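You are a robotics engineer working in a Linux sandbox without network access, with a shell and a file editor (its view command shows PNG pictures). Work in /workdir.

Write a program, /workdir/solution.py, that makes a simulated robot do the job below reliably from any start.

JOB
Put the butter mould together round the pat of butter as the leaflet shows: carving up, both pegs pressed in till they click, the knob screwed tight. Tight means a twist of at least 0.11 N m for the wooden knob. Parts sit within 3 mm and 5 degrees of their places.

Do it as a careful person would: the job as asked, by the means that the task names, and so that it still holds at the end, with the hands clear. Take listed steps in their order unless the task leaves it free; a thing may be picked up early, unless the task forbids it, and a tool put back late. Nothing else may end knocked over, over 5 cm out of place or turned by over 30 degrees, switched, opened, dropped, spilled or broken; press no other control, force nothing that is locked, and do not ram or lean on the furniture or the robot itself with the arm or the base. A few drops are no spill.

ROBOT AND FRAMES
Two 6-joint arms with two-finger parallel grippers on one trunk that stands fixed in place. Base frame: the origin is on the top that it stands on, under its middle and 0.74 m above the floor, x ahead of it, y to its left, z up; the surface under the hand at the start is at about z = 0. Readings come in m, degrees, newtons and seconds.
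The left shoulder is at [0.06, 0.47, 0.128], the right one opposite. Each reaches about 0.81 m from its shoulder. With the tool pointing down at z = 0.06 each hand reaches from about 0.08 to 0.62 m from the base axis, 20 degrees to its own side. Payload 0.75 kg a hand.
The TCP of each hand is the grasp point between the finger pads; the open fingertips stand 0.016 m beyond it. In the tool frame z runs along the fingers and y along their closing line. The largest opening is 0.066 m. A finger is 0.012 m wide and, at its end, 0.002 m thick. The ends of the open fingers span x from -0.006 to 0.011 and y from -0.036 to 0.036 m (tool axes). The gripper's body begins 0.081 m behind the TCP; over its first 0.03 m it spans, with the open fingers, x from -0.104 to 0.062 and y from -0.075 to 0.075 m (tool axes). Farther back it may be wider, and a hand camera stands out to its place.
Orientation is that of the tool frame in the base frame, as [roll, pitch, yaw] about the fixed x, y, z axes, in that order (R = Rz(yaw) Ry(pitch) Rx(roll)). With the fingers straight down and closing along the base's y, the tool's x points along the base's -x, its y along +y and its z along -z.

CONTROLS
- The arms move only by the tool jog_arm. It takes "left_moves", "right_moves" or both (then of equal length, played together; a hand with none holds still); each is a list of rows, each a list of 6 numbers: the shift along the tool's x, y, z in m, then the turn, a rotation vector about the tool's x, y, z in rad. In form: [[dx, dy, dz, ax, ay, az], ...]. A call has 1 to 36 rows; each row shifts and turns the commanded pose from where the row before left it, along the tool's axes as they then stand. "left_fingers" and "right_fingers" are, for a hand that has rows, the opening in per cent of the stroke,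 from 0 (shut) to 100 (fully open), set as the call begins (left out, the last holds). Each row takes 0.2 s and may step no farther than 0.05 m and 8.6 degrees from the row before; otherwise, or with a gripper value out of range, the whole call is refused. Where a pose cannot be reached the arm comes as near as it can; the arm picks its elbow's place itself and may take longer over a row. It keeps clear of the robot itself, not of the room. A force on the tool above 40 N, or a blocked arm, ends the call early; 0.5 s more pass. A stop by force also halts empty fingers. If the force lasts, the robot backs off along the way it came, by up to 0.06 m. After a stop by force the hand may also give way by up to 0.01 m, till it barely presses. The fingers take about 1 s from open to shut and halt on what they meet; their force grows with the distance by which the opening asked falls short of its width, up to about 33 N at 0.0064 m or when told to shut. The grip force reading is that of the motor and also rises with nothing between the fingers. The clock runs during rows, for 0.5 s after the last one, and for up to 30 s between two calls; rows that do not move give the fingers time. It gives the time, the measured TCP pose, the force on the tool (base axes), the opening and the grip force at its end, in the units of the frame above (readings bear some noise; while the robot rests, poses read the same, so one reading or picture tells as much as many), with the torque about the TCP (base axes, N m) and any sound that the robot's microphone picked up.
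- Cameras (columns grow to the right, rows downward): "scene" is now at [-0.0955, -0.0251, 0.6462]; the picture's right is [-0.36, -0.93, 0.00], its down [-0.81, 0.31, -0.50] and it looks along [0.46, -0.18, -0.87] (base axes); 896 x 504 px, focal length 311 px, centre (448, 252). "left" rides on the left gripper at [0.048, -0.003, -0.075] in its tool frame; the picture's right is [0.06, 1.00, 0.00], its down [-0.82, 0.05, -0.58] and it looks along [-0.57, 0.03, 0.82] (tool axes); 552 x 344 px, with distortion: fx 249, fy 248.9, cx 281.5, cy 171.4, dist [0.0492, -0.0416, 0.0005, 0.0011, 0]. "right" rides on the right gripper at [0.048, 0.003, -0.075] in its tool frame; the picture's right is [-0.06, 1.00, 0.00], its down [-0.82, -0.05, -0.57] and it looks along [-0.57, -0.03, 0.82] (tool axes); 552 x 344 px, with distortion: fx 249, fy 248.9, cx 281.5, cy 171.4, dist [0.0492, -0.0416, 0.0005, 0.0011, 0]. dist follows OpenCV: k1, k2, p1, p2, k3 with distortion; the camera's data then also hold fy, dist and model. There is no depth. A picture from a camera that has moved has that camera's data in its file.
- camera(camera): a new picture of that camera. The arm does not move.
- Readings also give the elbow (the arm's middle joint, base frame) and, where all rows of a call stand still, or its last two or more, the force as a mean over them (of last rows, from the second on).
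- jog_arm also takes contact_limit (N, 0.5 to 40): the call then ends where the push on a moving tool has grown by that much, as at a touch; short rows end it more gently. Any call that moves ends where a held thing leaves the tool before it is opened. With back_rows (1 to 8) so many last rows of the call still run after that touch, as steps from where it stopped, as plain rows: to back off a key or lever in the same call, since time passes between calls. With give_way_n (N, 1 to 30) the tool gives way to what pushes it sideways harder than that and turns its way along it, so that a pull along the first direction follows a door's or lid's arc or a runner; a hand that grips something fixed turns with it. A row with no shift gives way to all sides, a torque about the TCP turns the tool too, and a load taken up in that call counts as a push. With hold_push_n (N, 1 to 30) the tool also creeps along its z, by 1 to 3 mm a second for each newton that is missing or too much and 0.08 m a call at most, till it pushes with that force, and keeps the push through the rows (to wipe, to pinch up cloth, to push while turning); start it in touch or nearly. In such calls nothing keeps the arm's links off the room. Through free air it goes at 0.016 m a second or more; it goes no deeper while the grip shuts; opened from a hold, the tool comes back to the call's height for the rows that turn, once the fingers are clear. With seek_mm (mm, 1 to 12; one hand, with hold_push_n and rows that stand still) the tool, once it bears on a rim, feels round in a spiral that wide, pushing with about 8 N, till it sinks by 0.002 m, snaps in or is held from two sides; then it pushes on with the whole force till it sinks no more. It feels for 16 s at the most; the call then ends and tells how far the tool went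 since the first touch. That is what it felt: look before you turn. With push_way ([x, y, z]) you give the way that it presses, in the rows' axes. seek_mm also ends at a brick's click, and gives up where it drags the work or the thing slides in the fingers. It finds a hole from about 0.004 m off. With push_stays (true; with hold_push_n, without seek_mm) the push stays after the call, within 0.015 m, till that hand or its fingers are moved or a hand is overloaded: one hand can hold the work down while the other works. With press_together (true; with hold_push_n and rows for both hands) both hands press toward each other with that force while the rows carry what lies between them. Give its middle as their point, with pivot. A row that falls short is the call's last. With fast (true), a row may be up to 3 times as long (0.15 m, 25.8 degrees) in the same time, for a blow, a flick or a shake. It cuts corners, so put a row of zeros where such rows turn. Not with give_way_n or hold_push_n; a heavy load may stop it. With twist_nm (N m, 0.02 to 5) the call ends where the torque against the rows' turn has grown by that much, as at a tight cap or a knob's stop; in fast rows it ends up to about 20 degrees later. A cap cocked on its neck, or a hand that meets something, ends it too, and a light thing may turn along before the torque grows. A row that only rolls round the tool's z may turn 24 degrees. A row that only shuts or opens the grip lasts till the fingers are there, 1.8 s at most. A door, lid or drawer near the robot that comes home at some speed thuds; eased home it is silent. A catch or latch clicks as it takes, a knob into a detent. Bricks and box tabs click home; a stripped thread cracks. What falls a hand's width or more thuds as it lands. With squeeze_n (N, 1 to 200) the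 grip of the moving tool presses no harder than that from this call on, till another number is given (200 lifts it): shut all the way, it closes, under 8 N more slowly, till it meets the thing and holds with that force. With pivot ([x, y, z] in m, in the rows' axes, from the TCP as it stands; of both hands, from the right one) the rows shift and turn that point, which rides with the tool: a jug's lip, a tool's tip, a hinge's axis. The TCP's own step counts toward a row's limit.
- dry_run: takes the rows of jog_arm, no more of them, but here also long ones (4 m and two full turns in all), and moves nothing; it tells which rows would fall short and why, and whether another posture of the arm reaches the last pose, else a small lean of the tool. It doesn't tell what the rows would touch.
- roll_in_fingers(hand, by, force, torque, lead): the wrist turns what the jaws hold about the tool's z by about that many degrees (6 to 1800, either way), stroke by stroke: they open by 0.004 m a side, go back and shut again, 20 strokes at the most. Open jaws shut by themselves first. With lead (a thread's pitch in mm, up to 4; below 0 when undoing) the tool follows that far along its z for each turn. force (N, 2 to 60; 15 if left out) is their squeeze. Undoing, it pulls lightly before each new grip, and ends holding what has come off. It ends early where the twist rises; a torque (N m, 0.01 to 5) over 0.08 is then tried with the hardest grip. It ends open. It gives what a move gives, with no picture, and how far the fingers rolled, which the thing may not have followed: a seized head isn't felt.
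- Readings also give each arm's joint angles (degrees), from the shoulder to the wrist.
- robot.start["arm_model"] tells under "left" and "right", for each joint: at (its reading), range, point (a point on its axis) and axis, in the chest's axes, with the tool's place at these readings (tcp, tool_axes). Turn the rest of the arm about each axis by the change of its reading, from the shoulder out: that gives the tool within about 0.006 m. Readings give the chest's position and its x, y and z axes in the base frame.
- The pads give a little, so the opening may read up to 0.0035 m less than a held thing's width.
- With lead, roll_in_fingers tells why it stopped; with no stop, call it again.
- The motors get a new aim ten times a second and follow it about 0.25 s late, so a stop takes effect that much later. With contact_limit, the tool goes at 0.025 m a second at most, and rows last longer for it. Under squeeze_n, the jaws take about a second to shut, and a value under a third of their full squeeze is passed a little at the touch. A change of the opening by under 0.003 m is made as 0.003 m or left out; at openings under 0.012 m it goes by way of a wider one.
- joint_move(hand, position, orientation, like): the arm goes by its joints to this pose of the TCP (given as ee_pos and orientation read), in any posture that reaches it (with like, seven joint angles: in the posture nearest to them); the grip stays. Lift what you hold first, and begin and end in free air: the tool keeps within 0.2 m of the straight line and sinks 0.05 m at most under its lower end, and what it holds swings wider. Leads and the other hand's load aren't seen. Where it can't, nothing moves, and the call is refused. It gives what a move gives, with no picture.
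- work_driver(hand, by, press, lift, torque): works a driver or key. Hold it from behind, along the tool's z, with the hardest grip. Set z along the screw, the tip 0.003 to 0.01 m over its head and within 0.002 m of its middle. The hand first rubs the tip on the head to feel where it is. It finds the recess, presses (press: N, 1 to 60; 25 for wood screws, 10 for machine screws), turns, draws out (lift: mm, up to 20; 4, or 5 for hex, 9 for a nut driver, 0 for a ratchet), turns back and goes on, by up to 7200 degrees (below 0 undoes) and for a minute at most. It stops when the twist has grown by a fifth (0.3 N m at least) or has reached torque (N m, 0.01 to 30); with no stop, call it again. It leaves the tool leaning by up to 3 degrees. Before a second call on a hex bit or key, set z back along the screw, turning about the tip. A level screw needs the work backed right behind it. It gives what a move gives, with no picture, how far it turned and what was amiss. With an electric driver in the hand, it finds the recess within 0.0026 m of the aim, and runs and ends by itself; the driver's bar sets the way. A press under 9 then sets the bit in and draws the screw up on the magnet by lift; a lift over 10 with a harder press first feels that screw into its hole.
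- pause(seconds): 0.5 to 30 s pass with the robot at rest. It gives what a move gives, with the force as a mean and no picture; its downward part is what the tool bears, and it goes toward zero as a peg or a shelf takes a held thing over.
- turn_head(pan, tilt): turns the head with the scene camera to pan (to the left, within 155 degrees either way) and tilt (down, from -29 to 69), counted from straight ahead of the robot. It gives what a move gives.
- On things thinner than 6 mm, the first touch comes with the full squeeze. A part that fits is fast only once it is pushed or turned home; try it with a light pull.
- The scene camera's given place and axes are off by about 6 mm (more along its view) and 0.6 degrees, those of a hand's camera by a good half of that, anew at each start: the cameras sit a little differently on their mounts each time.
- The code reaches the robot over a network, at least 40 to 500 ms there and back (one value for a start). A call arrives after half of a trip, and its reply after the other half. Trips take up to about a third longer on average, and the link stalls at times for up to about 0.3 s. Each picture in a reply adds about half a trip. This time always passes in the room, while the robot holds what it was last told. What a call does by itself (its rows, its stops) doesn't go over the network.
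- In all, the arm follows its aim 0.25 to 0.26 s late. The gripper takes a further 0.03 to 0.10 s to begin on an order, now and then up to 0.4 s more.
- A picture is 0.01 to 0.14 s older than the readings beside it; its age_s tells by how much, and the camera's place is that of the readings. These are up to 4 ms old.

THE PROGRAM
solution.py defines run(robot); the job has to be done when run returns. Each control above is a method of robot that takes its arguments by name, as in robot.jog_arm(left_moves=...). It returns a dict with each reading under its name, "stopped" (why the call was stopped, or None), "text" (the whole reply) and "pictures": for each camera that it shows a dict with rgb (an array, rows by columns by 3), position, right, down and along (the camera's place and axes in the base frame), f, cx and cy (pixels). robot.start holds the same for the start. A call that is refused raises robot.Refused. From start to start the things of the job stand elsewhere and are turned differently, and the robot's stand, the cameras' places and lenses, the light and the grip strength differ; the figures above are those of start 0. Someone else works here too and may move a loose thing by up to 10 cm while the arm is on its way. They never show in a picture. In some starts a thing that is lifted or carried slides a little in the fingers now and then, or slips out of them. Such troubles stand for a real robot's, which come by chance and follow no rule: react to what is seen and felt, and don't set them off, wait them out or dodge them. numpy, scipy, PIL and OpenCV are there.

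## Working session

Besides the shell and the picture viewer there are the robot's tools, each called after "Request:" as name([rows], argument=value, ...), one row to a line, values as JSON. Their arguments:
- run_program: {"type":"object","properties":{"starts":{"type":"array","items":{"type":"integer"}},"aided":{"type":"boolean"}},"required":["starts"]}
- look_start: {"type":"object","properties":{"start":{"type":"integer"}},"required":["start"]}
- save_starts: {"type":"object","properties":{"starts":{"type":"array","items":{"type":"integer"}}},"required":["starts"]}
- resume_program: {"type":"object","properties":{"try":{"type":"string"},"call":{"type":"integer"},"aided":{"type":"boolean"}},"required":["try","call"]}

Start 0 reads:
clock: 0.0
left_ee_pos: [0.3312, 0.1201, 0.2263]
left_orientation: [179.3, -0.5, 179.8]
left_wrist_force: [-0.7, -0.1, -0.3]
left_moment: [-0.03, 0.01, -0.01]
left_opening: 0.066
left_grasp_force: 0.1
left_joint angles: [52.2, 17.5, 0.0, 66.9, 0.0, 96.5, 51.9]
left_elbow: [0.15, 0.3541, 0.3959]
right_ee_pos: [0.3593, -0.2118, 0.2267]
right_orientation: [-179.4, -0.6, -179.7]
right_wrist_force: [-0.1, -1.5, 0.9]
right_moment: [0.0, 0.01, 0.02]
right_opening: 0.066
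right_grasp_force: 0.0
right_joint angles: [40.8, 7.6, 0.0, 80.7, 0.0, 92.6, 40.5]
right_elbow: [0.1348, -0.4059, 0.418]
chest position: [-0.0001, -0.0001, 0.1281]
chest axes: [[1.0, 0.0, 0.0], [0.0, 1.0, 0.0], [0.0, 0.0, 1.0]]
head pan, tilt: [-21.2, 60.3]
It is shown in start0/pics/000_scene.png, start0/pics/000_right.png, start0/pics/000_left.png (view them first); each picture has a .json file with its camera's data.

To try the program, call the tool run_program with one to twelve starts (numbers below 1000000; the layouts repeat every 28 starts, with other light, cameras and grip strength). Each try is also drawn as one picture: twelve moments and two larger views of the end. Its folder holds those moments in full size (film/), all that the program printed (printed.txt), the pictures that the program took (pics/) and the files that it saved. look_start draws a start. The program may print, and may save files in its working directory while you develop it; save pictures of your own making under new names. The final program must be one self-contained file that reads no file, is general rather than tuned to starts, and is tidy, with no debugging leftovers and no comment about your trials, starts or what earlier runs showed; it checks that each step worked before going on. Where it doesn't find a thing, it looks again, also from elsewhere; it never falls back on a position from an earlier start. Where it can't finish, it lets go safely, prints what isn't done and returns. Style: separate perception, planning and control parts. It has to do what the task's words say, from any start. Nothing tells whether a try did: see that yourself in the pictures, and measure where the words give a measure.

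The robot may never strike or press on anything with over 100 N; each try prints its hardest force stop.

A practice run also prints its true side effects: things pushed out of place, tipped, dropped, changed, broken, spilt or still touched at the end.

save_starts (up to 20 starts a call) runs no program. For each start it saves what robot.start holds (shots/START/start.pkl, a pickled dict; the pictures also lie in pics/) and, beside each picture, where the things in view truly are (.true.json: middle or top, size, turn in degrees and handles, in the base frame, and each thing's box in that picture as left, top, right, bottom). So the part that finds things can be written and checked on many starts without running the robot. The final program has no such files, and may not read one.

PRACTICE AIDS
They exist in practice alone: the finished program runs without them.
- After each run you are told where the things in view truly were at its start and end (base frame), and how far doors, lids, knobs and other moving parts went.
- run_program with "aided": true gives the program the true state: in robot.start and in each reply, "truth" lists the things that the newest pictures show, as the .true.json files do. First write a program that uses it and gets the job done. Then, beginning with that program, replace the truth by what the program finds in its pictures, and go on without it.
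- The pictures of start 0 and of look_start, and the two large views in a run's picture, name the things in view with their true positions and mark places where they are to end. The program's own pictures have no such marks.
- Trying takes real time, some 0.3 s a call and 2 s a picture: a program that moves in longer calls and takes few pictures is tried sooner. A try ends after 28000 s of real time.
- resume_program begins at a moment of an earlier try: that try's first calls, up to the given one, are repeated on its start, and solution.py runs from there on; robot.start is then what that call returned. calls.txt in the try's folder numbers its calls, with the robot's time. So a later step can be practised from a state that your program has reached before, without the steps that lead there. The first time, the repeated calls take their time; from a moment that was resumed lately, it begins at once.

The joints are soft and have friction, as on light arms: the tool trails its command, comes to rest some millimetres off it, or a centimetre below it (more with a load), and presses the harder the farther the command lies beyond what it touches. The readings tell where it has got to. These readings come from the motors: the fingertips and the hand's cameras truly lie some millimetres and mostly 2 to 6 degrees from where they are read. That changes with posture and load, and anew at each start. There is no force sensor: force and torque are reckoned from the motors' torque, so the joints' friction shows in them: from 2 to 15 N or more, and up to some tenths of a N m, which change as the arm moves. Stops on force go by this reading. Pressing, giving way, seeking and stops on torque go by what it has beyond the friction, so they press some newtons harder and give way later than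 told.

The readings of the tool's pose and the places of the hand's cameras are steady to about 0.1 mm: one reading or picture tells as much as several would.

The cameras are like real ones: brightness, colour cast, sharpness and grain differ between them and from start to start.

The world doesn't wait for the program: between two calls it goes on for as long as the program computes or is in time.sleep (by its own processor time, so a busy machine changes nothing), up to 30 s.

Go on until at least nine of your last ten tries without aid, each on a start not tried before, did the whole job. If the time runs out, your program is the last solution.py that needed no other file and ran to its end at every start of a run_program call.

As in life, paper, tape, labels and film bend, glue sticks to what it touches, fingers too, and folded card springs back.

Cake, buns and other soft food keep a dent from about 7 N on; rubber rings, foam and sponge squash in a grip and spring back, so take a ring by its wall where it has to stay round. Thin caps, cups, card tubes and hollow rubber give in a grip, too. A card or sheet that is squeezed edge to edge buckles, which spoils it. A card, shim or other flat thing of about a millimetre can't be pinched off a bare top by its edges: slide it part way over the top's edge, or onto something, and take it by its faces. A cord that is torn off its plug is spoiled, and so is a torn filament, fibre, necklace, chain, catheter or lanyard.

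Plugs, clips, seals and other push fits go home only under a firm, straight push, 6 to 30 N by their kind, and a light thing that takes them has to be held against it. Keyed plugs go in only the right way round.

```bash
cd /workdir; ls -laR . | head -50; cat start0/pics/*.json; nproc; python3 -c "import cv2, scipy, numpy; print(cv2.__version__, scipy.__version__, numpy.__version__)"; pip list 2>/dev/null
```

```text
.:
total 16
drwxr-xr-x  4 agent agent 4096 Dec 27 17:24 .
drwxr-xr-x 22 root  root  4096 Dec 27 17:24 ..
drwxr-xr-x  2 agent agent 4096 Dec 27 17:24 pics
drwxr-xr-x  3 agent agent 4096 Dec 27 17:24 start0

./pics:
total 8
drwxr-xr-x 2 agent agent 4096 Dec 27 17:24 .
drwxr-xr-x 4 agent agent 4096 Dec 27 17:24 ..

./start0:
total 12
drwxr-xr-x 3 agent agent 4096 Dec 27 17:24 .
drwxr-xr-x 4 agent agent 4096 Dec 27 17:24 ..
drwxr-xr-x 2 agent agent 4096 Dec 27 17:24 pics

./start0/pics:
total 1296
drwxr-xr-x 2 agent agent   4096 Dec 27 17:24 .
drwxr-xr-x 3 agent agent   4096 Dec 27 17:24 ..
-rw-r--r-- 1 agent agent    276 Jan  1  1970 000_left.json
-rw-r--r-- 1 agent agent 303418 Jan  1  1970 000_left.png
-rw-r--r-- 1 agent agent    279 Jan  1  1970 000_right.json
-rw-r--r-- 1 agent agent 295254 Jan  1  1970 000_right.png
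-rw-r--r-- 1 agent agent    201 Jan  1  1970 000_scene.json
-rw-r--r-- 1 agent agent 699086 Jan  1  1970 000_scene.png
{"position": [0.2842, 0.1166, 0.3009], "right": [-0.0569, 0.9983, 0.0129], "down": [0.8217, 0.0395, 0.5686], "along": [0.5671, 0.0428, -0.8226], "f": 249.0, "cx": 281.5, "cy": 171.4, "fy": 248.9, "dist": [0.0492, -0.0416, 0.0005, 0.0011, 0], "model": "radial", "age_s": 0.092}{"position": [0.3118, -0.2075, 0.3019], "right": [0.0539, 0.9985, -0.0103], "down": [0.8232, -0.0386, 0.5664], "along": [0.5652, -0.0389, -0.8241], "f": 249.0, "cx": 281.5, "cy": 171.4, "fy": 248.9, "dist": [0.0492, -0.0416, 0.0005, 0.0011, 0], "model": "radial", "age_s": 0.085}{"position": [-0.0955, -0.0251, 0.6462], "right": [-0.3622, -0.9321, 0.0], "down": [-0.8096, 0.3146, -0.4955], "along": [0.4619, -0.1795, -0.8686], "f": 311.0, "cx": 448.0, "cy": 252.0, "age_s": 0.082}2
4.12.0 1.16.1 2.3.5
```

View /workdir/start0/pics/000_scene.png

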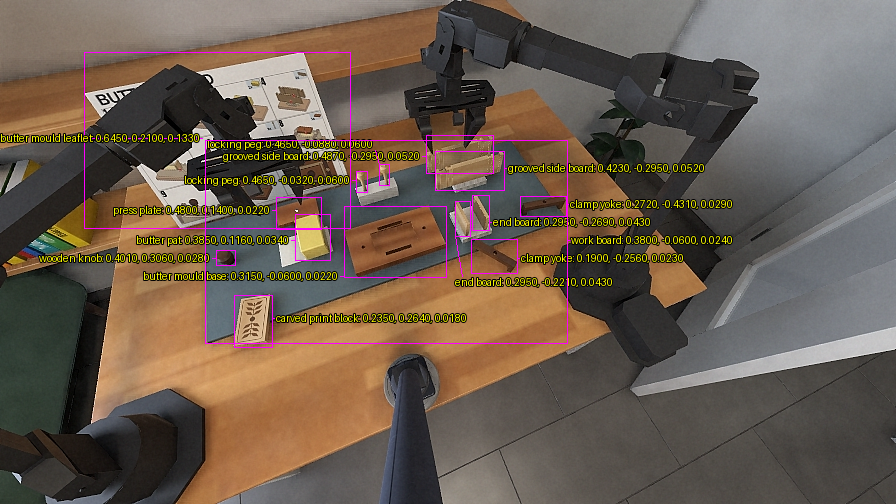

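View /workdir/start0/pics/000_right.png

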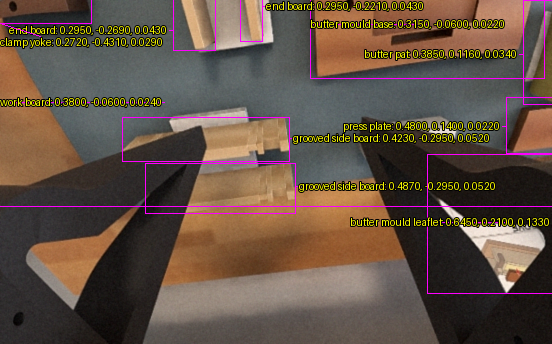

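View /workdir/start0/pics/000_left.png

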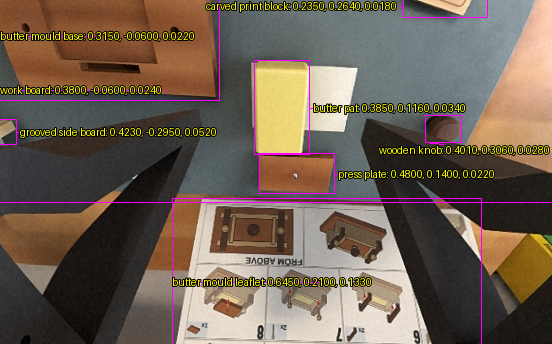

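Request:
save_starts(starts=[0,1,2,3,4,5,6,7,8,9,10,11,12,13,14,15,16,17,18,19])

```text
shots/0: start.pkl, pics/000_scene.true.json, pics/000_right.true.json, pics/000_left.true.json
shots/1: start.pkl, pics/000_scene.true.json, pics/000_right.true.json, pics/000_left.true.json
shots/2: start.pkl, pics/000_scene.true.json, pics/000_right.true.json, pics/000_left.true.json
shots/3: start.pkl, pics/000_scene.true.json, pics/000_right.true.json, pics/000_left.true.json
shots/4: start.pkl, pics/000_scene.true.json, pics/000_right.true.json, pics/000_left.true.json
shots/5: start.pkl, pics/000_scene.true.json, pics/000_right.true.json, pics/000_left.true.json
shots/6: start.pkl, pics/000_scene.true.json, pics/000_right.true.json, pics/000_left.true.json
shots/7: start.pkl, pics/000_scene.true.json, pics/000_right.true.json, pics/000_left.true.json
shots/8: start.pkl, pics/000_scene.true.json, pics/000_right.true.json, pics/000_left.true.json
shots/9: start.pkl, pics/000_scene.true.json, pics/000_right.true.json, pics/000_left.true.json
shots/10: start.pkl, pics/000_scene.true.json, pics/000_right.true.json, pics/000_left.true.json
shots/11: start.pkl, pics/000_scene.true.json, pics/000_right.true.json, pics/000_left.true.json
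shots/12: start.pkl, pics/000_scene.true.json, pics/000_right.true.json, pics/000_left.true.json
shots/13: start.pkl, pics/000_scene.true.json, pics/000_right.true.json, pics/000_left.true.json
shots/14: start.pkl, pics/000_scene.true.json, pics/000_right.true.json, pics/000_left.true.json
shots/15: start.pkl, pics/000_scene.true.json, pics/000_right.true.json, pics/000_left.true.json
shots/16: start.pkl, pics/000_scene.true.json, pics/000_right.true.json, pics/000_left.true.json
shots/17: start.pkl, pics/000_scene.true.json, pics/000_right.true.json, pics/000_left.true.json
shots/18: start.pkl, pics/000_scene.true.json, pics/000_right.true.json, pics/000_left.true.json
shots/19: start.pkl, pics/000_scene.true.json, pics/000_right.true.json, pics/000_left.true.json
```

Request:
look_start(start=1)

```text
clock: 0.0
left_ee_pos: [0.3356, 0.1059, 0.2261]
left_orientation: [179.3, -0.6, 179.6]
left_wrist_force: [0.9, 0.9, 0.4]
left_moment: [-0.03, -0.02, -0.01]
left_opening: 0.066
left_grasp_force: 0.1
left_joint angles: [52.8, 20.9, 0.0, 61.7, 0.0, 98.4, 52.4]
left_elbow: [0.1582, 0.3399, 0.3871]
right_ee_pos: [0.3245, -0.1385, 0.2264]
right_orientation: [-179.4, -0.6, -179.7]
right_wrist_force: [0.1, 0.0, 0.7]
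right_moment: [0.0, -0.04, 0.03]
right_opening: 0.066
right_grasp_force: 0.0
right_joint angles: [51.4, 13.5, 0.0, 72.6, 0.1, 94.7, 51.1]
right_elbow: [0.1399, -0.3702, 0.406]
chest position: [-0.0, -0.0001, 0.1282]
chest axes: [[1.0, 0.0, 0.0], [0.0, 1.0, 0.0], [0.0, 0.0, 1.0]]
head pan, tilt: [13.4, 65.8]
pictures: runs/002_start1/pics/000_scene.png, runs/002_start1/pics/000_right.png, runs/002_start1/pics/000_left.png
```

```bash
cd /workdir; ls shots/0 shots/0/pics; cat shots/0/pics/000_scene.true.json; python3 -c "
import pickle
d=pickle.load(open('shots/0/start.pkl','rb'))
for k,v in d.items():
    if k=='pictures':
        for c,p in v.items(): print(c,{a:(b if a!='rgb' else b.shape) for a,b in p.items()})
    else: print(k,v)
"
```

```text
shots/0:
pics
start.pkl

shots/0/pics:
000_left.json
000_left.png
000_left.true.json
000_right.json
000_right.png
000_right.true.json
000_scene.json
000_scene.png
000_scene.true.json
{"time_s": 0.0, "things": [{"name": "butter mould base", "centre": [0.315, -0.06, 0.022], "size": [0.21, 0.12, 0.02], "yaw": -90.0, "tilt": 0, "foot_top_z": [0.012, 0.032], "box": [344, 206, 446, 277]}, {"name": "carved print block", "centre": [0.235, 0.264, 0.018], "size": [0.099, 0.059, 0.012], "yaw": 169.0, "tilt": 0, "foot_top_z": [0.012, 0.024], "box": [234, 295, 272, 347]}, {"name": "butter pat", "centre": [0.385, 0.116, 0.034], "size": [0.094, 0.054, 0.04], "yaw": 1.0, "tilt": 0, "foot_top_z": [0.014, 0.054], "box": [295, 214, 330, 260]}, {"name": "grooved side board", "centre": [0.423, -0.295, 0.052], "size": [0.18, 0.012, 0.073], "yaw": -90.0, "tilt": 0, "foot_top_z": [0.015, 0.088], "box": [435, 151, 504, 190]}, {"name": "grooved side board", "centre": [0.487, -0.295, 0.052], "size": [0.18, 0.012, 0.073], "yaw": -90.0, "tilt": 0, "foot_top_z":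 [0.015, 0.088], "box": [426, 135, 493, 173]}, {"name": "end board", "centre": [0.295, -0.221, 0.043], "size": [0.008, 0.069, 0.062], "yaw": -90.0, "tilt": 0, "foot_top_z": [0.012, 0.074], "box": [455, 201, 470, 236]}, {"name": "end board", "centre": [0.295, -0.269, 0.043], "size": [0.008, 0.069, 0.062], "yaw": -90.0, "tilt": 0, "foot_top_z": [0.012, 0.074], "box": [472, 195, 489, 230]}, {"name": "clamp yoke", "centre": [0.19, -0.256, 0.023], "size": [0.016, 0.106, 0.034], "yaw": 128.0, "tilt": 7, "foot_top_z": [0.0, 0.047], "box": [471, 239, 517, 273]}, {"name": "clamp yoke", "centre": [0.272, -0.431, 0.029], "size": [0.016, 0.106, 0.034], "yaw": 172.0, "tilt": 0, "foot_top_z": [0.012, 0.046], "box": [520, 196, 566, 216]}, {"name": "press plate", "centre": [0.48, 0.14, 0.022], "size": [0.098, 0.058, 0.02], "yaw": -90.0, "tilt": 0, "foot_top_z": [0.012, 0.032], "box": [276, 197, 321, 229]}, {"name": "locking peg", "centre": [0.465, -0.032, 0.06], "size": [0.018, 0.018, 0.096], "yaw": -90.0, "tilt": 0, "foot_top_z": [0.012, 0.109], "box": [356, 171, 367, 192]}, {"name": "locking peg", "centre": [0.465, -0.088, 0.06], "size": [0.018, 0.018, 0.096], "yaw": -90.0, "tilt": 0, "foot_top_z": [0.012, 0.109], "box": [379, 164, 389, 185]}, {"name": "wooden knob", "centre": [0.401, 0.306, 0.028], "size": [0.032, 0.032, 0.032], "yaw": -9.0, "tilt": 0, "foot_top_z": [0.012, 0.044], "box": [216, 250, 235, 265]}, {"name": "work board", "centre": [0.38, -0.06, 0.024], "size": [0.84, 0.31, 0.047], "yaw": -90.0, "tilt": 0, "foot_top_z": [0.0, 0.047], "box": [205, 140, 567, 343]}, {"name": "butter mould leaflet", "centre": [0.645, 0.21, 0.133], "size": [0.42, 0.193, 0.265], "yaw": -90.0, "tilt": 0, "foot_top_z": [0.0, 0.265], "box": [84, 52, 350, 228]}]}stopped None
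text clock: 0.0
left_ee_pos: [0.3312, 0.1201, 0.2263]
left_orientation: [179.3, -0.5, 179.8]
left_wrist_force: [-0.7, -0.1, -0.3]
left_moment: [-0.03, 0.01, -0.01]
left_opening: 0.066
left_grasp_force: 0.1
left_joint angles: [52.2, 17.5, 0.0, 66.9, 0.0, 96.5, 51.9]
left_elbow: [0.15, 0.3541, 0.3959]
right_ee_pos: [0.3593, -0.2118, 0.2267]
right_orientation: [-179.4, -0.6, -179.7]
right_wrist_force: [-0.1, -1.5, 0.9]
right_moment: [0.0, 0.01, 0.02]
right_opening: 0.066
right_grasp_force: 0.0
right_joint angles: [40.8, 7.6, 0.0, 80.7, 0.0, 92.6, 40.5]
right_elbow: [0.1348, -0.4059, 0.418]
chest position: [-0.0001, -0.0001, 0.1281]
chest axes: [[1.0, 0.0, 0.0], [0.0, 1.0, 0.0], [0.0, 0.0, 1.0]]
head pan, tilt: [-21.2, 60.3]
clock 0.0
left_ee_pos [0.3312, 0.1201, 0.2263]
left_orientation [179.3, -0.5, 179.8]
left_wrist_force [-0.7, -0.1, -0.3]
left_moment [-0.03, 0.01, -0.01]
left_opening 0.066
left_grasp_force 0.1
left_joint angles [52.2, 17.5, 0.0, 66.9, 0.0, 96.5, 51.9]
left_elbow [0.15, 0.3541, 0.3959]
right_ee_pos [0.3593, -0.2118, 0.2267]
right_orientation [-179.4, -0.6, -179.7]
right_wrist_force [-0.1, -1.5, 0.9]
right_moment [0.0, 0.01, 0.02]
right_opening 0.066
right_grasp_force 0.0
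right_joint angles [40.8, 7.6, 0.0, 80.7, 0.0, 92.6, 40.5]
right_elbow [0.1348, -0.4059, 0.418]
chest position [-0.0001, -0.0001, 0.1281]
chest axes [[1.0, 0.0, 0.0], [0.0, 1.0, 0.0], [0.0, 0.0, 1.0]]
head pan, tilt [-21.2, 60.3]
scene {'position': array([-0.0955, -0.0251,  0.6462]), 'right': array([-0.3622, -0.9321,  0.    ]), 'down': array([-0.8096,  0.3146, -0.4955]), 'along': array([ 0.4619, -0.1795, -0.8686]), 'f': 311.0, 'cx': 448.0, 'cy': 252.0, 'age_s': 0.082, 'rgb': (504, 896, 3)}
right {'position': array([ 0.3118, -0.2075,  0.3019]), 'right': array([ 0.0539,  0.9985, -0.0103]), 'down': array([ 0.8232, -0.0386,  0.5664]), 'along': array([ 0.5652, -0.0389, -0.8241]), 'f': 249.0, 'cx': 281.5, 'cy': 171.4, 'fy': 248.9, 'dist': array([ 0.0492, -0.0416,  0.0005,  0.0011,  0.    ]), 'model': 'radial', 'age_s': 0.085, 'rgb': (344, 552, 3)}
left {'position': array([0.2842, 0.1166, 0.3009]), 'right': array([-0.0569,  0.9983,  0.0129]), 'down': array([0.8217, 0.0395, 0.5686]), 'along': array([ 0.5671,  0.0428, -0.8226]), 'f': 249.0, 'cx': 281.5, 'cy': 171.4, 'fy': 248.9, 'dist': array([ 0.0492, -0.0416,  0.0005,  0.0011,  0.    ]), 'model': 'radial', 'age_s': 0.092, 'rgb': (344, 552, 3)}
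arm_model {'left': {'at': [52.22, 17.48, 0.0, 66.87, 0.0, 96.5, 51.93], 'range': [[-175.0, 175.0], [-104.0, 70.0], [0.0, 0.0], [2.0, 178.0], [-175.0, 175.0], [-105.0, 126.0], [-175.0, 175.0]], 'point': [[0.06, 0.47, -0.048], [0.06, 0.47, 0.0], [0.06, 0.47, 0.0], [0.15, 0.3539, 0.2683], [0.2719, 0.1966, 0.288], [0.3329, 0.1179, 0.2979], [0.3319, 0.1191, 0.1932]], 'axis': [[0.0, 0.0, -1.0], [0.7904, 0.6126, 0.0], [0.0, 0.0, 0.0], [0.7904, 0.6126, 0.0], [-0.6096, 0.7865, -0.0986], [0.7904, 0.6126, 0.0], [0.009, -0.0115, 0.9999]], 'slides': [False, False, False, False, False, False, False], 'tcp': [0.3312, 0.1202, 0.0982], 'tool_axes': [[-1.0, 0.0043, 0.0082], [0.0044, 0.9999, 0.0115], [-0.0082, 0.0115, -0.9999]]}, 'right': {'at': [40.81, 7.58, 0.0, 80.71, -0.04, 92.6, 40.51], 'range': [[-175.0, 175.0], [-104.0, 70.0], [0.0, 0.0], [2.0, 178.0], [-175.0, 175.0], [-105.0, 126.0], [-175.0, 175.0]], 'point': [[0.06, -0.47, -0.048], [0.06, -0.47, 0.0], [0.06, -0.47, 0.0], [0.1346, -0.4056, 0.2896], [0.2859, -0.2749, 0.2955], [0.3616, -0.2096, 0.2985], [0.3604, -0.2107, 0.1938]], 'axis': [[0.0, 0.0, 1.0], [-0.6536, 0.7569, 0.0], [0.0, 0.0, 0.0], [-0.6536, 0.7569, 0.0], [0.7565, 0.6533, 0.0298], [-0.6536, 0.7569, -0.0006], [-0.0113, -0.0106, -0.9999]], 'slides': [False, False, False, False, False, False, False], 'tcp': [0.3594, -0.2117, 0.0988], 'tool_axes': [[-0.9999, -0.0044, 0.0106], [-0.0045, 0.9999, -0.0106], [-0.0105, -0.0106, -0.9999]]}}
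```

View /workdir/runs/002_start1/pics/000_scene.png

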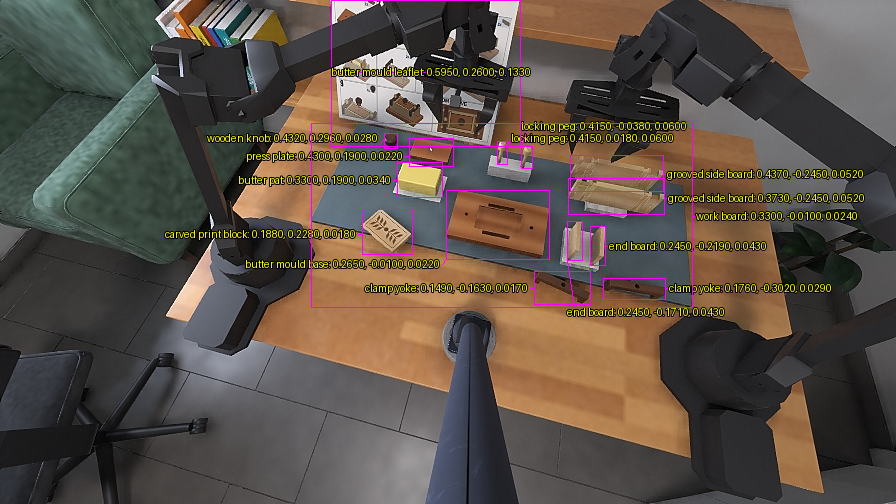

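View /workdir/shots/0/pics/000_scene.png

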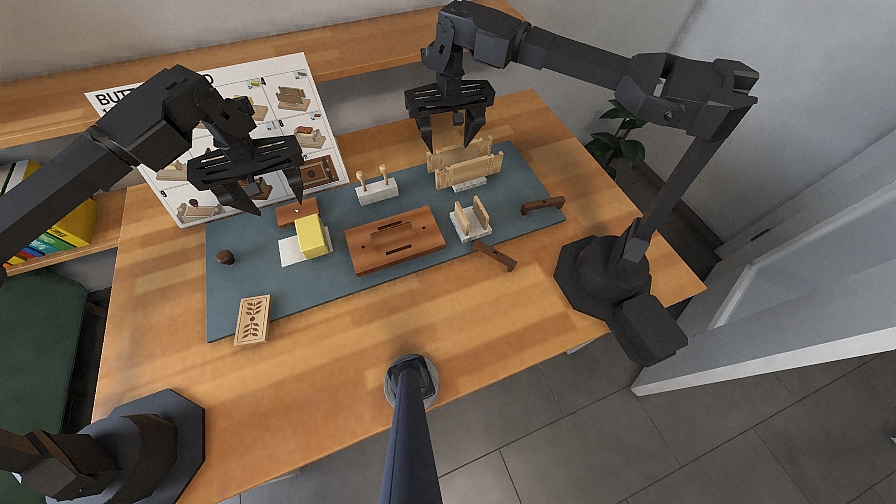

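Request:
save_starts(starts=[20,21,22,23,24,25,26,27])

```text
shots/20: start.pkl, pics/000_scene.true.json, pics/000_right.true.json, pics/000_left.true.json
shots/21: start.pkl, pics/000_scene.true.json, pics/000_right.true.json, pics/000_left.true.json
shots/22: start.pkl, pics/000_scene.true.json, pics/000_right.true.json, pics/000_left.true.json
shots/23: start.pkl, pics/000_scene.true.json, pics/000_right.true.json, pics/000_left.true.json
shots/24: start.pkl, pics/000_scene.true.json, pics/000_right.true.json, pics/000_left.true.json
shots/25: start.pkl, pics/000_scene.true.json, pics/000_right.true.json, pics/000_left.true.json
shots/26: start.pkl, pics/000_scene.true.json, pics/000_right.true.json, pics/000_left.true.json
shots/27: start.pkl, pics/000_scene.true.json, pics/000_right.true.json, pics/000_left.true.json
```

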